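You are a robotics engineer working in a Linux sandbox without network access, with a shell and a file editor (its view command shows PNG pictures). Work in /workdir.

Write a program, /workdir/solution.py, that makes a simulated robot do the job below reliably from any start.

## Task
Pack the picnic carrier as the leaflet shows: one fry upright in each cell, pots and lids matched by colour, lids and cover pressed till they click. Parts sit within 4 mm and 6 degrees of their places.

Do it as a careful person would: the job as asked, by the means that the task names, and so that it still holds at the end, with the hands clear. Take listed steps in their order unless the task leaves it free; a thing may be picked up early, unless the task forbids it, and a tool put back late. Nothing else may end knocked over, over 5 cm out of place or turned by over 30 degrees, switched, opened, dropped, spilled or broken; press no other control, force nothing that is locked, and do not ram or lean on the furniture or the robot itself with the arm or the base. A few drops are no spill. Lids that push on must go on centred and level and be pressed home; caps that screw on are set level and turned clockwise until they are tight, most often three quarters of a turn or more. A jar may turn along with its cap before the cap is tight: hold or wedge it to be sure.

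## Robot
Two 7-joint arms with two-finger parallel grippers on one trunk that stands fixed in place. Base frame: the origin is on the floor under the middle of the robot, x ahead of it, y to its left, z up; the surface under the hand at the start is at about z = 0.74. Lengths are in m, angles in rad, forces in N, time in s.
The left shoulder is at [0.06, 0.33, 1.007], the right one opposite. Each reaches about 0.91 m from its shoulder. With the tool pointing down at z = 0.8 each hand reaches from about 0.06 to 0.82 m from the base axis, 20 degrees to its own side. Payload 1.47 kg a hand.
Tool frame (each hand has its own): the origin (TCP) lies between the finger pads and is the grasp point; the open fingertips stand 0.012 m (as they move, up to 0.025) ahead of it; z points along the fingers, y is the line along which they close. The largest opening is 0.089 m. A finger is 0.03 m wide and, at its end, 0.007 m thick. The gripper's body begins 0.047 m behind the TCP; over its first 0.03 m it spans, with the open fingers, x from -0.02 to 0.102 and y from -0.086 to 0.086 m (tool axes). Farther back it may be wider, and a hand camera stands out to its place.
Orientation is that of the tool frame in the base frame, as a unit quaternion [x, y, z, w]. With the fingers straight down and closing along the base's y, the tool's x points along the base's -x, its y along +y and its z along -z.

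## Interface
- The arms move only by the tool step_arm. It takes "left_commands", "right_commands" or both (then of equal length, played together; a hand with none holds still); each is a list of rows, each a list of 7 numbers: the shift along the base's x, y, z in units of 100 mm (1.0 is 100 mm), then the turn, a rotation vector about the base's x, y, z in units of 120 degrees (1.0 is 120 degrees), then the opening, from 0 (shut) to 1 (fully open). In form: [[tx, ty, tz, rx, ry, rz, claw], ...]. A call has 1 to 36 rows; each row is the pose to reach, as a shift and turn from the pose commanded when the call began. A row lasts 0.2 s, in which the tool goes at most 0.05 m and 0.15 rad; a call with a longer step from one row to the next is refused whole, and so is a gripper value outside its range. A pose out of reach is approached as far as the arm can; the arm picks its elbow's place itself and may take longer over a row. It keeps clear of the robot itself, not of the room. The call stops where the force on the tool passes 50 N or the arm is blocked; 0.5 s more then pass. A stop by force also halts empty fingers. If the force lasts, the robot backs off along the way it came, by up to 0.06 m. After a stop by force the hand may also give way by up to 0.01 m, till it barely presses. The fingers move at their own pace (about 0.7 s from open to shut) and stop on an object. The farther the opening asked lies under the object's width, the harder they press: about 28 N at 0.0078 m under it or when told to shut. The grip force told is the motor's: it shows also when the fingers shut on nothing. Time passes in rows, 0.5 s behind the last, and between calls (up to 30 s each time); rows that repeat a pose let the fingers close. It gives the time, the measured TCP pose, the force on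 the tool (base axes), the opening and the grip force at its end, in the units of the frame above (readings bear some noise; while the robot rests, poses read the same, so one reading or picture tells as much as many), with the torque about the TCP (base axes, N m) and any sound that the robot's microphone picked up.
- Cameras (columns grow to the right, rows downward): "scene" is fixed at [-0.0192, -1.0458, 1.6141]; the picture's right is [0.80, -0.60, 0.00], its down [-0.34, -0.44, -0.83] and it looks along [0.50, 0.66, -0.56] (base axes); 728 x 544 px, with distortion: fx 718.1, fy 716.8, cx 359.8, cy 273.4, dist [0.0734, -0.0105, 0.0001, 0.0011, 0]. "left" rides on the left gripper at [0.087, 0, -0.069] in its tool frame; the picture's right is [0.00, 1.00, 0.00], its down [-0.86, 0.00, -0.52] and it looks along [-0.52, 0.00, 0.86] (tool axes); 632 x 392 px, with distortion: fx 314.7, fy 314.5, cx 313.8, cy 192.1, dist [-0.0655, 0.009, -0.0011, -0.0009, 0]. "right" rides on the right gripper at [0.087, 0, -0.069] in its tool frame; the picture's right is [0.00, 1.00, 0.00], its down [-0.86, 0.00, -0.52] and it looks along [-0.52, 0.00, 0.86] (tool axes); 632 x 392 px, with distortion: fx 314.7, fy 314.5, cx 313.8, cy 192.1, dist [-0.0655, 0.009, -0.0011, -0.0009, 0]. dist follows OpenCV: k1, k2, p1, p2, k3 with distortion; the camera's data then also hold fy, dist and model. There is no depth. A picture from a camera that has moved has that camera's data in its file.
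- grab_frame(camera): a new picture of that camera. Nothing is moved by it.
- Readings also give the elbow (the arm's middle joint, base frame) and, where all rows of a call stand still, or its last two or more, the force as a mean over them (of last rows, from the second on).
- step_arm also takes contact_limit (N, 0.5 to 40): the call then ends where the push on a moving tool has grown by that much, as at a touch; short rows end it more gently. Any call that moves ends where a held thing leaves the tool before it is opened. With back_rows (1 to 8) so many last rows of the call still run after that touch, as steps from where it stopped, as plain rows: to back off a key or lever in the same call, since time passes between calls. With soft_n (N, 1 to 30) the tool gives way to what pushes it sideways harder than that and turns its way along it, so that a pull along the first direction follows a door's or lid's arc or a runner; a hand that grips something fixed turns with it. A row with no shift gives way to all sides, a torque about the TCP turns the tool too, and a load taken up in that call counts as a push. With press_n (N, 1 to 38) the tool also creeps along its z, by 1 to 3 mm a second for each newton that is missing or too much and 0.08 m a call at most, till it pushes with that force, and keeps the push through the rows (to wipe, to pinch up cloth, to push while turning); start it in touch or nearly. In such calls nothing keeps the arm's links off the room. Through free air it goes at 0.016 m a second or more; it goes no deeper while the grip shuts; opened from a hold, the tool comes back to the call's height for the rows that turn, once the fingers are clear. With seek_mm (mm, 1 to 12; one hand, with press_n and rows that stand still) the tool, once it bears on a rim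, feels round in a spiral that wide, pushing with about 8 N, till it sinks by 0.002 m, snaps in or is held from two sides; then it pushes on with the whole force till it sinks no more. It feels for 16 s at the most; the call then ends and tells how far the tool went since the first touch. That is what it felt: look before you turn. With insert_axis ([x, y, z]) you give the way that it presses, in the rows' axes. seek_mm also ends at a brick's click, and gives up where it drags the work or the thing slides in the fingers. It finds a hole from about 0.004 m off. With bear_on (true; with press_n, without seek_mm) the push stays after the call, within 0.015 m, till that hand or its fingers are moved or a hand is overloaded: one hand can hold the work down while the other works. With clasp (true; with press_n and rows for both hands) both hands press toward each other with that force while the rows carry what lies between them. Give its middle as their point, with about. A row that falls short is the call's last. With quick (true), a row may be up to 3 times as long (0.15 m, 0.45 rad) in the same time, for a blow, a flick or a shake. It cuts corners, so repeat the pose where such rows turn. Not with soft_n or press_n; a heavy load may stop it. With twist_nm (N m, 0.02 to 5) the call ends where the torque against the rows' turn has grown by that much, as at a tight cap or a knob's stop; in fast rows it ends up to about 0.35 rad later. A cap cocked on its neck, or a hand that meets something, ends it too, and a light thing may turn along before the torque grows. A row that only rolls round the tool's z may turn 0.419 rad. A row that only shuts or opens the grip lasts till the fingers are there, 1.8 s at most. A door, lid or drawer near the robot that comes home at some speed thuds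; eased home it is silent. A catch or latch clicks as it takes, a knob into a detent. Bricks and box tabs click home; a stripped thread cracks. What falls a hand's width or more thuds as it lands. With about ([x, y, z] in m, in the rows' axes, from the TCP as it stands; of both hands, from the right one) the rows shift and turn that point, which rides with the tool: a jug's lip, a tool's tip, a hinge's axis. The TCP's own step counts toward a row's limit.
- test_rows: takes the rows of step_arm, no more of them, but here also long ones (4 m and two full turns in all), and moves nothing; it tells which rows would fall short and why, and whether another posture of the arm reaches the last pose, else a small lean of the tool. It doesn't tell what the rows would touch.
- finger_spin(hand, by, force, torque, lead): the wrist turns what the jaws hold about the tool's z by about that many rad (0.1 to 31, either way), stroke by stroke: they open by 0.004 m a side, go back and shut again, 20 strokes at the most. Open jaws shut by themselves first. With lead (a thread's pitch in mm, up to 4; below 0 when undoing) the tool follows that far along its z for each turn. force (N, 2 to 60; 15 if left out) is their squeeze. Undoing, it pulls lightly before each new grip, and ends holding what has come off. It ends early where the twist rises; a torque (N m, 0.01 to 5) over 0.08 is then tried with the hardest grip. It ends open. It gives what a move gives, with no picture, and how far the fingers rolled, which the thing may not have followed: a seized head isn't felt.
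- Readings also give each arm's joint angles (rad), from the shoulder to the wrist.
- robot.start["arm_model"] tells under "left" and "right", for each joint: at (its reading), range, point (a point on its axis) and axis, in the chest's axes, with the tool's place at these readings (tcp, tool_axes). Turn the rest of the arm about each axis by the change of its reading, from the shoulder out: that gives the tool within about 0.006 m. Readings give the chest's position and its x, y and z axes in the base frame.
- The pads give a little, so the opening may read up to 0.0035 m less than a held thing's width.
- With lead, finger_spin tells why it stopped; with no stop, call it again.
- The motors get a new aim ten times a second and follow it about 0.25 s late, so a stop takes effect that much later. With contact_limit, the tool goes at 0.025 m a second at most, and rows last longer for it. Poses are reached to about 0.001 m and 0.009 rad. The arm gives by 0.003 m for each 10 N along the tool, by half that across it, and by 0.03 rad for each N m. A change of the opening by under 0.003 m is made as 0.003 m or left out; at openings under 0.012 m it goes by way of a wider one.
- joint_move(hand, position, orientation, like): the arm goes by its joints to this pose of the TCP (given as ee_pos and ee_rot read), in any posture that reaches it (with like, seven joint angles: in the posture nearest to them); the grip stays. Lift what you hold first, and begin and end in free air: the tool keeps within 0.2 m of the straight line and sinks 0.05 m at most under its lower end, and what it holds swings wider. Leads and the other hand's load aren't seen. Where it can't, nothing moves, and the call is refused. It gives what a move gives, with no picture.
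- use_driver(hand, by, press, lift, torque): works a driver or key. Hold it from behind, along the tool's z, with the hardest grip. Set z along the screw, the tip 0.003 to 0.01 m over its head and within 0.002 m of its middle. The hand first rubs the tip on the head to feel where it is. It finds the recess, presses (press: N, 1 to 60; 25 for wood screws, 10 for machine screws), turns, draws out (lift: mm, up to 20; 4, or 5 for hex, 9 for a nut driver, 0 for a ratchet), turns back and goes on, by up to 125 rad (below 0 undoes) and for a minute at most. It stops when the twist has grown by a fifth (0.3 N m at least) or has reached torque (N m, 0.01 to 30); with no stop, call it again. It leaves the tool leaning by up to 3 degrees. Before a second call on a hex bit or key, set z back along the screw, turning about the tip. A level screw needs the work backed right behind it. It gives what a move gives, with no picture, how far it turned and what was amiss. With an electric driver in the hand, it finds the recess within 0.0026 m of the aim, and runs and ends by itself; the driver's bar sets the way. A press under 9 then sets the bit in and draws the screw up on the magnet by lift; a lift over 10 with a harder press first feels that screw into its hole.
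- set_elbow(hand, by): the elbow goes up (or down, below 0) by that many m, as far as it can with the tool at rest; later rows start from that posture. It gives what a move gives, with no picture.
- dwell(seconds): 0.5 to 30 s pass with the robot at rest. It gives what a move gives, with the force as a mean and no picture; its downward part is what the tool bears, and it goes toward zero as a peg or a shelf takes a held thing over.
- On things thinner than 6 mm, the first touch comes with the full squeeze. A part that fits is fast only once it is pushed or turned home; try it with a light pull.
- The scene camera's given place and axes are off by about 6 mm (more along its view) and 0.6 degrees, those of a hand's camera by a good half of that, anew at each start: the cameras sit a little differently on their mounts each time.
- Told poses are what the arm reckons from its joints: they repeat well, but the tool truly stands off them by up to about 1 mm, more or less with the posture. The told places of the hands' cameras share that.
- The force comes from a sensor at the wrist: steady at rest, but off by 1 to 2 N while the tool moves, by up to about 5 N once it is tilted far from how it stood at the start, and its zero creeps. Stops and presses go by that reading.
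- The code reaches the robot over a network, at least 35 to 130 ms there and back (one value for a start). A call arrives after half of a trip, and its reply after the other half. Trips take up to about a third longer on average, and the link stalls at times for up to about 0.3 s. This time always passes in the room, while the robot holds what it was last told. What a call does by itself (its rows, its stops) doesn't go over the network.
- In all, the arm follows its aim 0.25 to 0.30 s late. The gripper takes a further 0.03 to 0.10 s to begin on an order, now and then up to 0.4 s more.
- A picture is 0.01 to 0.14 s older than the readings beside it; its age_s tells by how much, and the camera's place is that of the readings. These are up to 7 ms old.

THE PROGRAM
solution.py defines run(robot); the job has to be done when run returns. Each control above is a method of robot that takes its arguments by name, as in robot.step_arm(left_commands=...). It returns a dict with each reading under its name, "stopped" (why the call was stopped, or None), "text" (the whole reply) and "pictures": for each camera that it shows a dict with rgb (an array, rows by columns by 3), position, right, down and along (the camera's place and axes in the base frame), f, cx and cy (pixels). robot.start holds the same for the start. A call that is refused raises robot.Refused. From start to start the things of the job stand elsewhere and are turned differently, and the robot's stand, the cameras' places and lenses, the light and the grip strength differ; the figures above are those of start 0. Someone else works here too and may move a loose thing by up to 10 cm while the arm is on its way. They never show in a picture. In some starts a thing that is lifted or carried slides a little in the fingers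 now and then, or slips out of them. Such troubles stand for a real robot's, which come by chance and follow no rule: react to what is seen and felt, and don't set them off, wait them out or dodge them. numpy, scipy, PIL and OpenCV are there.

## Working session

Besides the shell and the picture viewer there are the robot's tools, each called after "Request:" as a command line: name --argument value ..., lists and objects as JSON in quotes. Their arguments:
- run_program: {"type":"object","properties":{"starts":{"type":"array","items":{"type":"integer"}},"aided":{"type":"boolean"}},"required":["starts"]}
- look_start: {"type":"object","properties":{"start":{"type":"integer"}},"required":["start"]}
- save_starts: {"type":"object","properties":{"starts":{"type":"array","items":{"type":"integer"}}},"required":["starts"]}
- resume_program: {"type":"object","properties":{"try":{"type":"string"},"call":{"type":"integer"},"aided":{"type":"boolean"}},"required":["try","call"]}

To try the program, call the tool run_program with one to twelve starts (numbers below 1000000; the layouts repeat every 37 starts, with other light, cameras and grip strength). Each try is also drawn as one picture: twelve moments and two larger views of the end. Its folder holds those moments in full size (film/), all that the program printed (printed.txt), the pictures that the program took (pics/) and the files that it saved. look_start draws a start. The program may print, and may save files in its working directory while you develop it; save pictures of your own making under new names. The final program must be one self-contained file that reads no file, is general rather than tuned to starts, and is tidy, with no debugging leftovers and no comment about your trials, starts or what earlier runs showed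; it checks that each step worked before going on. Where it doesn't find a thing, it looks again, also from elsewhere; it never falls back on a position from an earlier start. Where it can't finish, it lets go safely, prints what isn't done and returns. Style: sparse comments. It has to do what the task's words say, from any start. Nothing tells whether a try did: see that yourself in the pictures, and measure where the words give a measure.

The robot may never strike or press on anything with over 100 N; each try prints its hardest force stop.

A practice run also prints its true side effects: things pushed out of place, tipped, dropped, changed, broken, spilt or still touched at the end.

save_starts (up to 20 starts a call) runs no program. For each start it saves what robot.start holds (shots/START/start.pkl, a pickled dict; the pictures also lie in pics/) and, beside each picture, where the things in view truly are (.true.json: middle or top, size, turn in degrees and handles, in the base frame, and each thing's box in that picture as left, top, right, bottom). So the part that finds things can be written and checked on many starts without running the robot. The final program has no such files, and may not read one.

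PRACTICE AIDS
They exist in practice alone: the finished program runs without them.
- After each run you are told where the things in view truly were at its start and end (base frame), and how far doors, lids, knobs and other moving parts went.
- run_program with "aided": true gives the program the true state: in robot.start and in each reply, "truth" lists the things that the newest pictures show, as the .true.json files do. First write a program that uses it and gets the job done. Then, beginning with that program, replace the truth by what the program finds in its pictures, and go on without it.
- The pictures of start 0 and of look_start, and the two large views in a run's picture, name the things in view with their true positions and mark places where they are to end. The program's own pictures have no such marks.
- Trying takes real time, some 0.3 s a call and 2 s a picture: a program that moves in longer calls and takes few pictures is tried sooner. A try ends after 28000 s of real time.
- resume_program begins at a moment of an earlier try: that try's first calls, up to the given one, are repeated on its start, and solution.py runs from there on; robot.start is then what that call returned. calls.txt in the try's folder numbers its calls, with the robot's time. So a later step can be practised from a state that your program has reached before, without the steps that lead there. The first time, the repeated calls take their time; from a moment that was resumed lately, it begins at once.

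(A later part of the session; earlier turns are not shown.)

```bash
cd /workdir && cat src/20*.py
```

```text
# ---------------------------------------------------------------- vision

# hue, its tolerance, least and greatest saturation; all against the table's colour
COLOURS = {"red": (2, 16, 0.35, 9), "wood": (54, 9, 0.24, 0.58), "gold": (65, 11, 0.3, 0.7), "yellow": (77, 9, 0.48, 9),
           "beige": (73, 10, 0.22, 0.52), "green": (139, 16, 0.28, 9), "teal": (187, 16, 0.15, 9),
           "steel": (223, 16, 0.12, 0.44), "blue": (223, 15, 0.44, 9), "purple": (302, 22, 0.2, 9)}
BLENDS = {"gold": ("gold", "green"), "green": ("green", "beige")}
RANDOM = np.random.default_rng(1)


def ramp(value, low, high):
    return np.clip((value - low) / (high - low), 0, 1)


def camera_pose(picture):
    u, _, v = np.linalg.svd(np.array([picture["right"], picture["down"], picture["along"]], float).T)
    T = pose(*np.array(picture["position"]) * 1000)
    T[:3, :3] = u @ v
    return T


class View:
    """An undistorted picture of a hand's camera."""

    def __init__(self, picture, arm, haze=0.0):
        self.arm, self.opening, self.shade = arm, arm.width, 0.6 if arm.load else 0.0
        self.K = np.array([[picture["f"], 0, picture["cx"]], [0, picture["fy"], picture["cy"]], [0, 0, 1]])
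        self.size = picture["rgb"].shape[1::-1]
        lens = np.array(picture["dist"], float)
        maps = cv2.initUndistortRectifyMap(self.K, lens, None, self.K, self.size, cv2.CV_32F)
        self.rgb = cv2.remap(picture["rgb"], *maps, cv2.INTER_CUBIC, borderMode=cv2.BORDER_REPLICATE)
        if haze:
            self.rgb = np.clip((self.rgb - haze * arm.grey) / (1 - haze), 0, 255).astype(np.uint8)
        self.tool, self.cache = arm.T, {}

    @property
    def T(self):
        return self.tool @ self.arm.camera

    def project(self, points):
        q = apply(inv(self.T), points) @ self.K.T
        return q[..., :2] / np.maximum(q[..., 2:], 1.0)

    def scale(self, point):
        """Pixels per mm at a point."""
        return self.K[0, 0] / max(apply(inv(self.T), point)[2], 30)

    def lookup(self, image, uv):
        u, v = (np.clip(uv[..., k] + 0.5, 0, self.size[k] - 1).astype(np.int32) for k in (0, 1))
        return image[v, u]

    def sees(self, uv):
        if "free" not in self.cache:
            free = np.zeros(self.size[::-1], np.uint8)
            free[4:-4, 4:-4] = 1
            for piece in gripper(self.opening)[:6]:
                hull = cv2.convexHull(self.project(apply(self.tool, skin(piece, 999))).astype(np.int32))
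                cv2.fillConvexPoly(free, hull, 0)
                cv2.polylines(free, [hull], True, 0, 7)
            self.cache["free"] = free > 0
        return self.lookup(self.cache["free"], uv)

    def colour(self, name, blur=0):
        """How well each pixel agrees with a named colour, from 0 to 255."""
        if (name, blur) not in self.cache:
            self.cache[name, blur] = cv2.blur(self.colour(name), (2 * blur + 1,) * 2) if blur else self.classify(name)
        return self.cache[name, blur]

    def classify(self, name):
        if "tone" not in self.cache:
            r, g, b = cv2.split(np.log((cv2.GaussianBlur(self.rgb, (0, 0), 0.8) + np.float32(8)) / (self.arm.grey + 8)))
            tint = cv2.cartToPolar(r - g, g - b, angleInDegrees=True)
            self.cache["tone"] = np.array([*tint, (r + g + b) / 3], np.float16)
        saturation, hue, light = self.cache["tone"].astype(np.float32)
        if name == "white":
            match = ramp(saturation, 0.24, 0.12) * ramp(light + self.shade, -0.25, 0.3)
        elif name == "pale":
            match = ramp(saturation, 0.3, 0.2) * ramp(light, -1.2, -0.9)
        elif name == "card":
            return np.maximum(self.colour("white"), self.colour("pale") // 2)
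        elif name == "table":
            match = ramp(saturation, 0.2, 0.12) * ramp(light, -0.75, -0.55)
        else:
            middle, width, low, high = COLOURS[name]
            match = (ramp(abs((hue - middle + 180) % 360 - 180), 1.4 * width, 0.7 * width)
                     * ramp(saturation, 0.7 * low, 1.1 * low) * ramp(saturation, 1.15 * high, 0.9 * high))
        return (match * 255).astype(np.uint8)

    def visible(self, points, things):
        seen = self.sees(self.project(points))
        for shape, T in things:
            if seen.any():
                seen[seen] = ~shape.hides(T, points[seen], self.T[:3, 3])
        return seen

    def edges(self, shape, T, others):
        """Visible edge points of a shape with their picture normals, colours, and whether they bound it."""
        points, along = apply(T, shape.lines[:, :3]), shape.lines[:, 3:] @ T[:3, :3].T
        colours, outer = shape.line_colours, np.zeros(len(points), bool)
        if shape.hull is not None:
            cloud = apply(T, shape.hull)
            uv = self.project(cloud)
            order = cv2.convexHull(uv.astype(np.float32), returnPoints=False)[:, 0]
            order = np.r_[order, order[0]]
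            way = np.r_[0, np.cumsum(norm(np.diff(uv[order], axis=0), axis=1))]
            count = int(np.clip(way[-1] / 4, 24, 110))
            at = (np.arange(count) + 0.5) / count * way[-1]
            rim, ahead = (np.array([np.interp(at + d, way, c) for c in cloud[order].T]).T for d in (0, 0.05))
            points = np.vstack([points, rim])
            along = np.vstack([along, (ahead - rim) / norm(ahead - rim + 1e-9, axis=1)[:, None]])
            colours, outer = np.r_[colours, [shape.colour] * count], np.r_[outer, np.ones(count, bool)]
        tangent = self.project(points + 0.1 * along) - self.project(points)
        length = norm(tangent, axis=1)
        seen = self.visible(points, others) & (length > 0.015 * self.scale(T[:3, 3]))
        if (seen & ~outer).any():
            seen[seen & ~outer] = ~shape.hides(T, points[seen & ~outer], self.T[:3, 3])
        normals = tangent[seen, ::-1] * (1, -1) / length[seen, None]
        return points[seen], normals, colours[seen], outer[seen]

    def strays(self, things):
        """Sharp, pale edges that none of the things accounts for, as complex numbers of twice their angle."""
        soft = np.log(cv2.GaussianBlur(self.rgb, (0, 0), 1) + np.float32(40))
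        slope = ((cv2.Sobel(soft, -1, 1, 0) + 1j * cv2.Sobel(soft, -1, 0, 1)) ** 2).mean(2)
        size, weight = abs(slope) ** 0.5, cv2.dilate(self.colour("pale"), np.ones((5, 5)))
        for shape, T in things:
            if shape is LEAFLET:
                cv2.fillConvexPoly(weight, cv2.convexHull(self.project(apply(T, shape.corners)).astype(np.int32)), 0)
            for point in self.project(self.edges(shape, T, [other for other in things if other[1] is not T])[0]):
                cv2.circle(weight, point.astype(int).tolist(), 3, 0, -1)
        weight = weight / 255 * self.sees(np.stack(np.meshgrid(*map(np.arange, self.size)), -1))
        return slope / (abs(slope) + 1e-9) * ramp(size - cv2.blur(size, (9, 9)), 0.025, 0.1) * weight


class Trace:
    """The picture's profiles across the edges that a shape at T would show."""

    def __init__(self, view, shape, T, others, reach):
        self.view = view
        self.points, normals, colours, outer = view.edges(shape, T, others)
        self.offsets = np.arange(-2 * reach, 2 * reach + 1) / 2
        self.count = len(self.points)
        if not self.count:
            return
        uv = view.project(self.points)
        line = uv[:, None] + (np.arange(-2 * reach - 4, 2 * reach + 5) / 2)[:, None] * normals[:, None]
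        sideways = normals[:, None, ::-1] * (1.5, -1.5)
        soft = view.rgb.astype(np.float32)
        profile = sum(cv2.remap(soft, (line + k * sideways).astype(np.float32), None, cv2.INTER_CUBIC,
                                borderMode=cv2.BORDER_REPLICATE) for k in (-1, 0, 1)) / 3
        self.slope = norm(gaussian_filter1d(profile, 1.4, axis=1, order=1), axis=2)[:, 4:-4] * 2
        contrast = self.slope / (profile.mean(2)[:, 4:-4] + 40)
        match = np.zeros(line.shape[:2])
        for name in set(colours):
            own = colours == name
            match[own] = np.max([view.lookup(view.colour(n), line[own]) for n in BLENDS.get(name, [name])], 0) / 255
        inside, outside = match[:, :-8], match[:, 8:]
        border = 0.35 * inside + 0.65 * ramp(inside - outside, 0, 0.4)
        tint = np.where(outer[:, None], border, np.maximum(inside, outside))
        crest = ramp(self.slope / (maximum_filter1d(self.slope, 5, axis=1) + 1e-6), 0.6, 1)
        sharp = contrast ** 2 / (contrast ** 2 + 0.04 ** 2)
        self.evidence = crest * sharp * (0.45 + 0.55 * tint) * view.sees(line[:, 4:-4])
        local = apply(inv(view.T), self.points)
        flat = normals * np.diag(view.K)[:2]
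        self.gain = (np.c_[flat, -(flat * local[:, :2]).sum(1) / local[:, 2]] / local[:, 2:]) @ view.T[:3, :3].T

    def jacobian(self, about):
        """Pixels along the normals for each unit of a twist about a point."""
        return np.c_[self.gain, np.cross(self.points - about, self.gain)]

    def peaks(self):
        """Offsets of the likeliest edges and their weights."""
        s = self.slope
        merit = self.evidence[:, 1:-1] * (s[:, 1:-1] >= s[:, :-2]) * (s[:, 1:-1] > s[:, 2:])
        merit = merit * np.sqrt(s[:, 1:-1]) * np.exp(-(self.offsets[1:-1] / self.offsets[-1]) ** 2)
        i, j = np.arange(self.count), merit.argmax(1) + 1
        bend = np.minimum(s[i, j - 1] - 2 * s[i, j] + s[i, j + 1], -1e-6)
        return self.offsets[j] + 0.25 * (s[i, j - 1] - s[i, j + 1]) / bend, self.evidence[i, j] * (merit.max(1) > 0)

    def support(self):
        middle = len(self.offsets) // 2
        return self.evidence[:, middle - 1:middle + 2].max(1)


def placed(shape, T, others):
    """The members of a shape at T, each with all that may hide it."""
    members = [(part, T @ local) for part, local in shape.members]
    return [(part, at, others + [m for m in members if m[1] is not at]) for part, at in members]


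def traces(shape, T, views, others, reach):
    centre = apply(T, shape.centre)
    found = [Trace(v, *member, int(min(45, 2 + reach * v.scale(centre))))
             for v in views for member in placed(shape, T, others)]
    return [t for t in found if t.count > 5]


def freedom(shift, turn, axes=np.eye(3), lever=(0, 0, 0)):
    """Twists, as columns, that span how far a pose may be off: mm and degrees along axes, at the end of a lever."""
    twists = np.kron(np.eye(2), axes[:3, :3]) * np.r_[np.broadcast_to(shift, 3), np.radians(np.broadcast_to(turn, 3))]
    twists[:3] += np.cross(twists[3:].T, lever).T
    return twists


def sweep(shape, T, views, others, spread):
    """Try many twists within the spread and return the one whose edges the pictures bear out best."""
    centre = apply(T, shape.centre)
    reach = 1.3 * (norm(spread[:3], 2) + 0.7 * shape.radius * norm(spread[3:], 2))
    found = traces(shape, T, views, others, reach)
    best = np.zeros(6)
    rates = [t.jacobian(centre) @ spread for t in found]
    for size in (1, 0.4, 0.15) if found else ():
        tries = np.vstack([best, best + RANDOM.uniform(-size, size, (400, 6))])
        merit = 0
        for t, rate in zip(found, rates):
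            slop = max(size * np.sqrt((rate ** 2).sum(1).mean()) / 3, 0.7)
            smooth = gaussian_filter1d(maximum_filter1d(t.evidence, 2 * int(slop / 2) + 1, axis=1), slop, axis=1)
            index = np.clip((rate @ tries.T - t.offsets[0]) * 2 + 0.5, 0, len(t.offsets) - 1).astype(int)
            merit = merit + np.take_along_axis(smooth, index, 1).sum(0)
        best = tries[np.argmax(merit * (1 - 0.015 * (tries ** 2).sum(1)))]
    return best


def solve(rows, offsets, weights, prior):
    """Robust least squares for unknowns in units of their spread, which stand at prior."""
    step = np.zeros(len(prior))
    for scale in (3, 1.5, 0.8, 0.5, 0.5):
        w = weights / (1 + ((offsets - rows @ step) / scale) ** 2)
        step = np.linalg.solve((rows.T * w) @ rows + 4 * np.eye(len(prior)), (rows.T * w) @ offsets - 4 * prior)
    return step


def fit(shape, start, views, others, spread):
    """The pose near start that fits the pictures, and how well it does, from 0 to 1."""
    T, moved = start, np.zeros(6)
    for size in 1, 0.4, 0.16, 0, 0:
        if size:
            moved += size * sweep(shape, T, views, others, spread * size)
        elif found := traces(shape, T, views, others, 0):
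            offsets, weights = np.hstack([t.peaks() for t in found])
            rows = np.vstack([t.jacobian(apply(T, shape.centre)) for t in found]) @ spread
            moved += solve(rows, offsets, weights / max(weights.sum() / 16, 1), moved)
        T = twisted(start, spread @ moved, apply(start, shape.centre))
    return T, quality(shape, T, views, others)


def quality(shape, T, views, others):
    support = np.hstack([[0] * 4] + [t.support() for t in traces(shape, T, views, others, 0)]).mean()
    agree = []
    for part, at, hiding in placed(shape, T, others):
        for name, points in part.paint.items():
            points = apply(at, points)
            seen = np.hstack([v.lookup(v.colour(name, 1), v.project(points[v.visible(points, hiding)])) for v in views])
            if len(seen):
                seen = np.sort(seen)[len(seen) // 2 * (name == "white"):]
                agree += [seen.mean() / 255] * (2 if name == part.colour else 1)
    return support * ramp(np.mean(agree or [0]), 0, 0.5)


def hunches(shape, views, others, area, stances, table):
    """Poses in an area (x0, x1, y0, y1) and in the given stances at which the colours suggest the shape."""
    step, pad = shape.step, int(shape.radius / shape.step) + 4
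    count = (10 if shape.colour in ("white", "card") else 2) + 2 * len(stances)
    xs, ys = (np.arange(area[k] - pad * step, area[k + 1] + pad * step, step) for k in (0, 2))
    grid = np.stack(np.meshgrid(xs, ys, 0, indexing="ij"), -1).reshape(-1, 3)

    @cache
    def layer(name, z):
        points, total, seen = grid + (0, 0, z), 0, 0.1
        for view in views:
            uv = view.project(points)
            sees = view.sees(uv)
            blur = int(np.clip(0.5 * step * view.scale(np.median(points[sees], 0)), 1, 8)) if sees.any() else 1
            match = view.lookup(view.colour(name, blur), uv) * sees / 255
            sees[match > 0.2] = view.visible(points[match > 0.2], others)
            total, seen = total + match * sees, seen + sees
        return (total / seen).astype(np.float32).reshape(len(xs), len(ys))

    def agreement(name, points):
        cells = np.clip(np.round(points[:, :2] / step).astype(int) + pad, 0, 2 * pad)
        return sum(layer(name, round(z / 7) * 7)[i:len(xs) - 2 * pad + i, j:len(ys) - 2 * pad + j]
                   for (i, j), z in zip(cells, points[:, 2])) / len(points)

    found, on_table = [], table[cells_of(grid)].reshape(len(xs), len(ys))[pad:-pad, pad:-pad] | ~table.any()
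    for stance in stances:
        for T in turns(shape, shifted(stance, *-apply(stance, shape.centre)[:2])):
            score = sum(agreement(name, lit(shape, name, T)) for name in shape.paint) / len(shape.paint)
            score -= (0.95 if shape.colour in ("white", "card") else 0.7) * agreement(shape.colour, surround(shape, T))
            tops = np.argwhere((score == cv2.dilate(score, np.ones((5, 5)))) & (score > 0.08) & on_table)
            tops = sorted(tops, key=lambda top: -score[tuple(top)])[:2 * count]
            found += [(score[i, j], shifted(T, xs[i + pad], ys[j + pad])) for i, j in tops]
    best = []
    for _, T in sorted(found, key=lambda f: -f[0]):
        if all(apart(shape, T, other) > 3 * step for other in best) and not intrudes(shape, T, others):
            best.append(T)
        if len(best) == count:
            break
    return best


def scatter(shape, views, others, area, ground):
    """Poses of a plate in an area, in any stance over a map of the ground, whose rim runs along stray edges."""
    def merit(R, middle):
        total, length, pale = 0, 1, 0
        for view, image in zip(views, images):
            uv = view.project((R @ rim.T).swapaxes(1, 2) + middle[:, None])
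            side = np.roll(uv, -1, 1) - uv
            found = view.lookup(image, uv[:, :, None] + side[:, :, None] * np.linspace([0.1], [0.9], 5)).mean(2)
            way = side @ (1, -1j)
            total += (np.clip(-(found * way ** 2).real, 0, abs(way) ** 2) ** 0.5).sum(1)
            length += abs(way).sum(1)
            pale += view.lookup(view.colour("pale", 2), (uv + uv.mean(1, keepdims=True)) / 2).mean(1)
        return total / length * pale * (middle[:, 2] > ground[cells_of(middle)] - 3)

    rim, count = np.array([(-1, 0, -1), (1, 0, -1), (1, 0, 1), (-1, 0, 1)]) * shape.half, 500000
    angles = RANDOM.uniform(0, 360, count), RANDOM.uniform(0, 100, count).clip(0, 90), RANDOM.choice([0, 90], count)
    R = Rotation.from_euler("ZXY", np.transpose(angles), degrees=True).as_matrix()
    middle = RANDOM.uniform((area[0], area[2], -25), (area[1], area[3], 56), (count, 3))
    middle[:, 2] = middle[:, 2].clip(0) + ground.min() + abs(R[:, 2]) @ shape.half
    edges = [view.strays(others) for view in views]
    for blur, keep in (7, 3000), (6, 1500), (5, 600), (4, 300), (3, 200), (2, 200), (2, 10):
        images = [gaussian_filter(edge, blur) * blur / 1.2 for edge in edges]
        score = np.hstack([merit(R[k:k + 20000], middle[k:k + 20000]) for k in range(0, len(R), 20000)])
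        for _ in range(24 * (len(R) < count)):
            turned = rot(RANDOM.normal(0, (blur - 1) / 45, middle.shape)) @ R
            moved = RANDOM.normal(middle, (blur - 1) * 0.7)
            better = (new := merit(turned, moved)) > score
            R[better], middle[better], score[better] = turned[better], moved[better], new[better]
        order = np.argsort(-score)
        order = order[np.sort(np.unique(middle[order] // (13 - blur), axis=0, return_index=True)[1])[:keep]]
        R, middle = R[order], middle[order]
    return [twisted(pose(*at), np.r_[0, 0, 0, rotvec(turn)], at) @ pose(roll=roll) @ pose(*-shape.centre)
            for turn, at in zip(R, middle) for roll in (0, 180)]


def lit(shape, name, T):
    """Where a shape shows a colour; white is told from the table only on top."""
    points = apply(T, shape.paint[name])
    return points[points[:, 2] >= np.median(points[:, 2]) - 1] if name == "white" and shape is not LEAFLET else points


def intrudes(shape, T, others):
    points, foot = apply(T, shape.paint[shape.colour]), apply(T, [shape.centre - T[2, :3] * (shape.half - 3)])
    return any(other.holds(at, points).mean() > 0.15 or other.holds(at, foot)[0] for other, at in others)


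def surround(shape, T):
    """Points just beside a shape, where its colour should have ended."""
    if shape is LEAFLET:
        return apply(T, np.vstack([lattice([0], np.linspace(-200, 200, 6), [-18]),
                                   lattice([0], [-232, 232], [10, 70, 130])]))
    reach = (shape.half / (abs(SIDES @ T[:3, :3]) + 1e-6)).min(1) + 1.5 * shape.step
    return SIDES * reach[:, None] + (*apply(T, shape.centre)[:2], lit(shape, shape.colour, T)[:, 2].mean())


def turns(shape, stance):
    upright = abs(stance[2, 2]) > 0.99
    if shape is LEAFLET:
        yaws = np.arange(-24, 25, 4)
    elif upright and not shape.spin:
        yaws = [0]
    else:
        full = shape.spin if upright else 180 if shape.ends else 360
        yaws = np.linspace(0, full, int(np.radians(full) * shape.radius / shape.step / 2) + 1, endpoint=False)
    return [pose(yaw=yaw) @ stance for yaw in yaws]


def apart(shape, A, B):
    """Roughly how far the farthest point of a shape lies between two poses that may differ by its symmetry."""
    def turn(k):
        return norm(A[:3, k] - B[:3, k]), norm(A[:3, k] + B[:3, k])

    tilt = min(turn(2)) if shape.ends else turn(2)[0]
    spin = 0 if shape.spin < 180 else min(turn(0)) if shape.spin == 180 else turn(0)[0]
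    return norm(apply(A, shape.centre) - apply(B, shape.centre)) + max(tilt, spin) * shape.radius


def best_views(shape, T, views, count=3):
    def merit(view):
        return view.sees(view.project(apply(T, shape.corners))).mean() ** 2 * view.scale(apply(T, shape.centre)) ** 0.5

    return sorted(views, key=merit, reverse=True)[:count]


def search(shape, views, others, guesses, loose):
    """The pose of a shape near one of the guesses that fits the pictures best, and how well it does."""
    def refit(T):
        close = best_views(shape, T, views)
        T, q = fit(shape, T, close, others, spread)
        shown = max(view.visible(apply(T, shape.corners), others).mean() for view in close)
        return T, q * ramp(shown, 0.15, 0.4) * (not intrudes(shape, T, others))

    slop = 1.6 * shape.step
    turn = 1.3 * np.degrees(slop / shape.radius)
    spread = freedom(slop, 1.5 * turn) if loose else freedom((slop, slop, 1), (0, 0, turn))
    found = [(None, 0.0)]
    for T in guesses:
        found.append(refit(T))
        if found[-1][1] > 0.75 and len(shape.rests) == 1 and not loose:
            break
    found += [refit(T) for T, q in sorted(found, key=lambda f: -f[1])[:2] if 0.25 < q < 0.75]
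    return max(found, key=lambda f: f[1])


def table_grey(views):
    middle = lattice(np.arange(480, 760, 5), np.arange(-300, 400, 5), [TABLE])
    pixels = np.vstack([v.lookup(v.rgb, v.project(middle[v.visible(middle, [])])) for v in views]).astype(np.float32)
    plain = (pixels.min(1) > 50) & (pixels.max(1) < 1.5 * pixels.min(1)) & (pixels[:, 0] > 0.85 * pixels[:, 2])
    return np.median(pixels[plain], 0)


def calibrate(arm, views, T, others):
    """Find how the camera sits on its mount from several views of the base; returns the base's pose and quality."""
    own = [fit(BASE, T, [v], others, freedom((10, 10, 7), (0, 0, 3)))[0] for v in views]
    spread, play, total = freedom((20, 20, 2), (0.3, 0.3, 5)), freedom(10, 1.2), np.zeros(12)
    for _ in range(4):
        rows, offsets, weights, centre = [], [], [], apply(T, BASE.centre)
        for view, at in zip(views, own):
            for t in traces(BASE, at, [view], others, 0):
                offset, weight = t.peaks()
                common = apply(T @ inv(at), t.points)
                offsets.append(offset - ((common - t.points) * t.gain).sum(1))
                weights.append(weight)
                rows.append(np.c_[t.jacobian(centre) @ spread,
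                                  -t.jacobian(view.T[:3, 3]) @ np.kron(np.eye(2), view.T[:3, :3]) @ play])
        if not rows:
            return T, 0.0
        step = solve(np.vstack(rows), np.hstack(offsets), np.hstack(weights), total)
        total += step
        T = twisted(T, spread @ step[:6], centre)
        arm.camera = twisted(arm.camera, np.kron(np.eye(2), arm.camera[:3, :3]) @ play @ step[6:], arm.camera[:3, 3])
        own = [T] * len(views)
    for view in views:
        view.cache.clear()
    return T, min(quality(BASE, T, [v], others) for v in views)
```

```bash
cd /workdir && cat src/10*.py
```

```text
"""Pack the picnic carrier. Lengths are in mm; poses are 4x4 matrices in the robot's base frame."""
from collections import namedtuple
from contextlib import contextmanager, suppress
from copy import copy
from functools import cache
from itertools import combinations, product

import cv2
import numpy as np
from numpy.linalg import inv, norm
from scipy.ndimage import gaussian_filter, gaussian_filter1d, maximum_filter1d
from scipy.spatial.transform import Rotation

TABLE = 740.5
SPAN = 88.9
UP = np.array([0.0, 0.0, 1.0])


class Trouble(Exception):
    """A step did not work out."""


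# ---------------------------------------------------------------- geometry

def rot(vector):
    return Rotation.from_rotvec(vector).as_matrix()


def rotvec(R):
    return Rotation.from_matrix(R[:3, :3]).as_rotvec()


def pose(x=0.0, y=0.0, z=0.0, yaw=0.0, pitch=0.0, roll=0.0):
    T = np.eye(4)
    T[:3, :3] = Rotation.from_euler("ZYX", [yaw, pitch, roll], degrees=True).as_matrix()
    T[:3, 3] = x, y, z
    return T


def apply(T, points):
    return np.asarray(points, float) @ T[:3, :3].T + T[:3, 3]


def shifted(T, x=0.0, y=0.0, z=0.0):
    T = T.copy()
    T[:3, 3] += x, y, z
    return T


def twisted(T, twist, about):
    """T shifted by twist[:3] and turned by twist[3:] about a point."""
    M = np.eye(4)
    M[:3, :3] = rot(twist[3:])
    M[:3, 3] = about + twist[:3] - M[:3, :3] @ about
    return M @ T


def angle(a, b):
    return np.degrees(np.arccos(np.clip(a @ b, -1, 1)))


def heading(T):
    return np.degrees(np.arctan2(T[1, 0], T[0, 0]))


def gap(A, B, lever=50):
    """Distance between two poses, with their turn counted at the end of a lever."""
    return norm(A[:3, 3] - B[:3, 3]) + lever * norm(rotvec(A @ inv(B)))


def block(hx, hy, z0, z1, x=0.0, y=0.0, r=0.0):
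    return x, y, hx, hy, z0, z1, r


def drum(r, z0, z1, x=0.0, y=0.0):
    return block(r, r, z0, z1, x, y, r)


def frame(hx, hy, wall, z0, z1):
    w = wall / 2
    return [b for s in (-1, 1) for b in (block(w, hy, z0, z1, x=s * (hx - w)), block(hx, w, z0, z1, y=s * (hy - w)))]


def outline(hx, hy, z, x=0.0, y=0.0, r=0.0):
    """Closed polyline of a level rectangle with rounded corners."""
    arc = np.linspace(0, np.pi / 2, 1 if r == 0 else 4 if r < 12 else 11)
    points = [(x + sx * (hx - r) + r * np.cos(a), y + sy * (hy - r) + r * np.sin(a), z)
              for k, (sx, sy) in enumerate(((1, 1), (-1, 1), (-1, -1), (1, -1))) for a in arc + k * np.pi / 2]
    return np.array(points + points[:1])


def circle(r, z, x=0.0, y=0.0):
    return outline(r, r, z, x, y, r)


def posts(hx, hy, z0, z1):
    return [np.array([(x, y, z0), (x, y, z1)]) for x in (-hx, hx) for y in (-hy, hy)]


def lathe(*profile):
    return np.vstack([circle(r, z) for r, z in profile])


def pillow(hx, hy, z0, z1, r):
    """Vertices of a box with rounded edges."""
    steps = [(r * (1 - np.sin(a)), r * (1 - np.cos(a))) for a in (0.15, 0.8, np.pi / 2)]
    return np.vstack([outline(hx - i, hy - i, z, r=r - i) for i, d in steps for z in (z0 + d, z1 - d)])


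def pieces(line, step):
    """Middles and directions of the short pieces of a polyline."""
    out = []
    for a, b in zip(line[:-1], line[1:]):
        length = norm(b - a)
        if length > 0.01:
            n = int(length / step) + 1
            out += [[*(a + (b - a) * (k + 0.5) / n), *((b - a) / length)] for k in range(n)]
    return np.array(out)


def lattice(xs, ys, zs):
    return np.array(list(product(xs, ys, zs)), float)


SIDES = np.array([(np.cos(a), np.sin(a), 0) for a in np.arange(16) * np.pi / 8 + 1e-6])
PLANES = np.vstack([SIDES, (1e-6, 0, 1), (1e-6, 0, -1)])


class Shape:
    """A rigid thing: its solids, the edges that show, and where it has which colour."""

    def __init__(self, solids, paint, lines=(), hull=None, clear=(), rests=((0, 0),), spin=180, ends=False, step=5.0):
        self.solids = [*solids, *clear]
        self.colour = next(iter(paint))
        self.paint, self.hull, self.spin, self.ends, self.step = paint, hull, spin, ends, step
        self.rests = [pose(pitch=pitch, roll=roll) for pitch, roll in rests]
        self.prisms = [np.vstack([outline(hx, hy, z, x, y, r) for z in (z0, z1)])
                       for x, y, hx, hy, z0, z1, r in self.solids]
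        self.corners = np.vstack(self.prisms)
        self.centre = (self.corners.max(0) + self.corners.min(0)) / 2
        self.half = self.corners.max(0) - self.centre
        self.radius = norm(self.corners - self.centre, axis=1).max()
        self.bounds = np.array([(prism @ PLANES.T).max(0) - 0.35 - 0.02 * solid[6]
                                for prism, solid in zip(self.prisms, self.solids)])
        self.opaque, self.members = len(solids), [(self, np.eye(4))]
        lines = [line if isinstance(line, tuple) else (line, self.colour) for line in lines]
        marks = [(pieces(np.array(line, float), max(3.0, self.radius / 16)), colour) for line, colour in lines]
        self.lines = np.vstack([np.zeros((0, 6))] + [m for m, _ in marks])
        self.line_colours = np.array([colour for m, colour in marks for _ in m], "U8")
        self.twins = [pose(yaw=a) for a in range(0, 360, spin or 15)]
        self.twins += [twisted(T, np.array([0, 0, 0, np.pi, 0, 0]), self.centre) for T in self.twins if ends]

    def hides(self, T, points, eye, clear=False):
        """Which points the shape at T hides from the eye, counting its clear parts or not."""
        out = np.zeros(len(points), bool)
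        back = inv(T)
        start, ray = apply(back, points), apply(back, eye) - apply(back, points)
        ray /= norm(ray, axis=1)[:, None]
        along = np.maximum(((self.centre - start) * ray).sum(1), 0)
        near = norm(start + ray * along[:, None] - self.centre, axis=1) < self.radius
        rate = (ray[near] @ PLANES.T)[:, None] + 1e-12
        t = (self.bounds[:None if clear else self.opaque] - (start[near] @ PLANES.T)[:, None]) / rate
        enter, leave = np.where(rate < 0, t, 0.3).max(2), np.where(rate > 0, t, 1e9).min(2)
        out[near] = (enter < leave).any(1)
        return out

    def holds(self, T, points):
        """Which points lie inside the shape at T."""
        return ((apply(inv(T), points) @ PLANES.T)[:, None] < self.bounds).all(2).any(1)

    def resting(self, T, floor):
        return shifted(T, z=floor - apply(T, self.corners)[:, 2].min())

    def set_at(self, T, x, y, floor):
        return self.resting(shifted(T, *((x, y) - apply(T, self.centre)[:2])), floor)

    def levelled(self, T):
        """T set straight on the face that the shape stands on."""
        up = T[2, :3] * (abs(T[2, :3]) > 0.17)
        return twisted(T, np.r_[0, 0, 0, np.cross(T[:3, :3] @ up / norm(up), (0, 0, 1))], apply(T, self.centre))

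    def joined(self, members):
        """This shape together with others that sit in it."""
        whole = copy(self)
        whole.members = self.members + members
        whole.paint = self.paint | {part.colour: apply(local, part.paint[part.colour])
                                    for part, local in members if part.colour != "white"}
        return whole

    def chunks(self, T):
        """Convex clouds that make up the shape at T, cut short where it slopes."""
        for prism, solid in zip(self.prisms, self.solids):
            count = 1 + int((solid[5] - solid[4]) / 8 * (0.08 < abs(T[2, 2]) < 0.995))
            low, high = np.split(prism, 2)
            for k in range(count):
                yield apply(T, np.vstack([low + (high - low) * (k + i) / count for i in (0, 1)]))


RINGS = {"white": -55, "purple": 0, "yellow": 55}
LYING = ((0, 0), (0, 90), (0, 180))


def base_shape():
    rings = [(x, 37) for x in RINGS.values()]
    solids = [block(89.8, 70.8, 0, 6), *frame(91, 72, 8, 4, 15.8), *frame(84.3, 65.3, 2, 6, 28),
              block(82, 1.4, 6, 25.5, y=9.6), block(1.4, 36, 6, 25.5, 23.6, -27), block(29, 1.4, 6, 25.5, 53, -16.5),
              drum(22, 6, 24, 53.6, -40.6), *(drum(25.6, 6, 22, x, y) for x, y in rings)]
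    lines = [outline(89.9, 70.9, 0), outline(91, 72, 15.8), outline(82.3, 63.3, 28), circle(22, 24, 53.6, -40.6),
             *((circle(25.6, 22, x, 37), colour) for colour, x in RINGS.items())]
    for s in (-1.4, 1.4):
        lines += [[(-82, 9.6 + s, 25.5), (82, 9.6 + s, 25.5)], [(23.6 + s, -63, 25.5), (23.6 + s, 8, 25.5)],
                  [(26, -16.5 + s, 25.5), (82, -16.5 + s, 25.5)]]
    paint = {"teal": pieces(outline(84, 65, 16), 16)[:, :3]}
    paint.update({colour: circle(23.5, 21, x, 37)[:-1:4] for colour, x in RINGS.items() if colour != "white"})
    return Shape(solids, paint, lines, spin=360, step=9)


def pot_shape(colour):
    profile = (19, 0), (19.8, 2), (21.3, 33), (21.9, 39), (21, 42)
    paint = lathe((19.5, 41), (19.5, 40), (17, 24), (16, 8))[::7]
    return Shape([drum(19.5, 0, 20), drum(21.4, 20, 41.5)], {colour: paint}, [circle(18.4, 42)], lathe(*profile),
                 rests=LYING, spin=0)


def lid_shape(colour):
    profile = (25.3, 0.5), (25.3, 10.5), (24.4, 12)
    return Shape([drum(25.3, 0, 11.6)], {colour: lathe((22, 11), (12, 11))[::5]}, [circle(24.4, 12)], lathe(*profile),
                 rests=LYING[:2], spin=0)


def divider_shape(half, slots, mouth):
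    lines = [[(x + s, y, mouth), (x + s, y, 25)] for x in slots for s in (-1.7, 1.7) for y in (-1.5, 1.5)]
    lines += [[(-half, y, 50), (half, y, 50)] for y in (-1.5, 1.5)]
    lines += 3 * [[(x, -1.5, z), (x, 1.5, z)] for x in (-half, half) for z in (0, 50)]
    paint = np.vstack([lattice(np.linspace(4 - half, half - 4, n), [0], zs) for n, zs in ((5, [6, 28]), (12, [49.9]))])
    return Shape([block(half, 1.5, 0, 50)], {"card": paint},
                 lines, lattice([-half, half], [-1.5, 1.5], [0, 50]), rests=((0, 90),), step=4)


BASE = base_shape()
POTS = {colour: pot_shape(colour) for colour in RINGS}
LIDS = {colour: lid_shape(colour) for colour in RINGS}
LID_FACE = Shape([drum(25.3, 0, 11.6)], {"card": None}, [circle(20, 12)])
LONG = divider_shape(47.5, (-16.5, 16.5), 48)
SHORT = divider_shape(31, (0,), 2)
DIVIDERS = LONG, SHORT
SHAKER = Shape([drum(17, 0, 66)], {"green": lathe((14, 62), (7, 65))[::6], "beige": lathe((12, 12))[::6]},
               [circle(17, 52)], lathe((16.5, 0), (17, 1), (17, 62.3), (13.5, 66)), rests=LYING, spin=0, step=4)
ICE = Shape([block(27, 10, 0, 62, r=4)], {"blue": lattice([-23, 0, 23], [-7, 7], [5, 31, 58])},
            hull=pillow(27, 10, 0, 62, 4), rests=((0, 0), (0, 90), (90, 0)), ends=True, step=4)
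HOLDER = Shape([block(50, 33.5, 0, 4), *frame(51, 34.5, 2.6, 1, 50)],
               {"red": lattice([-47, -16, 16, 47], [-31, 31], [5, 46])},
               [outline(51, 34.5, 50), outline(48.8, 32.3, 50), outline(50.6, 34.1, 1), *posts(51, 34.5, 4, 50)],
               rests=((0, 0), (0, 90), (90, 0), (0, 180)), step=6)
FRY = Shape([block(9.6, 10.2, 0, 76, r=3)], {"gold": lattice([-6, 6], [-6, 6], [5, 27, 49, 71])},
            hull=pillow(9.1, 9.3, 0.5, 75.5, 3.5), rests=((90, 0), (0, 0)), spin=90, ends=True, step=4)
# A fry seen from either end: only the faces across its x are parallel.
FRY_ENDS = [Shape(FRY.solids, {"gold": lattice([-4, 4], [-4, 4], [75])}, spin=30,
                  hull=np.array([(-x, y, z) for y, x in section for z in (50, 74)]))
            for section in (((-10.1, -5.5), (-7.3, -9.1), (7, -9.1), (10.6, -5.2), (5.5, 9.7), (-3, 9.7), (-7, 8.3)),
                            ((-10.4, -4.5), (-7.3, -9.2), (7, -9.3), (10.4, -4.5), (6.5, 8.8), (0, 9.8), (-7.1, 8)))]
COVER = Shape([block(38.4, 7.5, 82, 104.5, r=2), *frame(89.1, 70.1, 3.1, 0, 11.5)],
              {"teal": np.vstack([lattice(np.linspace(-33, 33, 8), [-4, 4], [97]),
                                  pieces(outline(88, 69, 6), 30)[:, :3]])},
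              [outline(hx, hx - 19, z) for hx in (89.1, 86) for z in (0, 11.5)], pillow(38.4, 7.5, 82.5, 104.5, 2.5),
              clear=[block(88.7, 69.7, 0, 81.7)], rests=((0, 0), (0, 90), (90, 0)), step=5)
SLOTS = 40, 0, -40
RACK = Shape([block(42, 59, 0, 6),
              *(block(42, h, 6, 17.5, y=s * y) for h, y in ((17.5, 20), (8.2, 50.8)) for s in (-1, 1))],
             {"wood": lattice([-36, 0, 36], [-53, -25, -12, 12, 25, 53], [15])},
             [outline(42, 59, 17.5), outline(42, 59, 0),
              *([(-42, y + s, 17.5), (42, y + s, 17.5)] for y in SLOTS for s in (-2.2, 2.2))], step=6)
RAILS = -75.8, -31.8, 31.8, 75.8
TRAY = Shape([block(105, 71, 0, 2), *frame(114, 80, 8, 0, 12.5), *(block(3.5, 70, 0, 12.5, x) for x in RAILS)],
             {"steel": pieces(outline(105, 71, 10), 22)[:, :3]},
             [outline(114, 80, 12.5, r=18), *([(x + s, 15, 12), (x + s, 60, 12)] for x in RAILS for s in (-2.6, 2.6))],
             step=10)
LEAFLET = Shape([block(2, 212, -3, 303, x=2)],
                {"white": np.vstack([lattice([0], np.linspace(-200, 200, 12), [10]),
                                     lattice([0], [-204, 204], [50, 100, 150])])},
                [[(0, -212, 303), (0, -212, 0), (0, 212, 0), (0, 212, 303)]], rests=((30, 0),), spin=360, step=10)


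def tip_depth(opening):
    return np.interp(opening, [0, 22, 49, 70, 89], [24.5, 25, 23, 18.5, 12])


def gripper(opening):
    """Convex pieces of the hand in its tool frame, each between two rectangles (x0, x1, y0, y1, z); fingers first."""
    h, tip = opening / 2, tip_depth(opening)
    y, z = (np.interp(opening, [0, 22, 49, 89], v) for v in ([49, 60, 69, 83], [-38, -43, -50, -70]))
    finger = [((-15, 15, h, h + 6.5, tip), (-15, 15, h, h + 6.5, tip - 8.6)),
              ((-15, 15, h, h + 12, tip - 8.6), (-15, 15, h, h + 12, tip - 38)),
              ((-15, 15, h, h + 16, tip - 38), (-11, 11, h * 0.5 + 5, y, min(z, tip - 55)))]
    finger += [tuple((x0, x1, -y1, -y0, z) for x0, x1, y0, y1, z in piece) for piece in finger]
    return finger + [((-11, 11, -y, y, min(z, -47)), (-11, 11, -y, y, z - 22)),
                     ((-24, 30, -51, 51, -47), (-37, 37, -45, 45, -150)),
                     ((-57, -30, -16, 16, -78), (-57, -30, -16, 16, -118)),
                     ((90, 100, -16, 16, -62), (72, 113, -16, 16, -82)),
                     ((72, 113, -16, 16, -82), (30, 60, -16, 16, -150)),
                     ((-42, 42, -42, 42, -150), (-48, 48, -48, 48, -260))]


def skin(piece, spacing):
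    """Points on the surface of a piece of the hand."""
    (a, b), size = np.array(piece, float), np.abs(np.diff(piece[0][:4]))[::2]
    counts = [int(s / spacing) + 2 for s in (*size, abs(a[4] - b[4]))]
    grid = lattice(*(np.linspace(0, 1, n) for n in counts))
    u, v, w = grid[((grid == 0) | (grid == 1)).any(1)].T
    x0, x1, y0, y1, z = (a + (b - a) * w[:, None]).T
    return np.c_[x0 + (x1 - x0) * u, y0 + (y1 - y0) * v, z]
```

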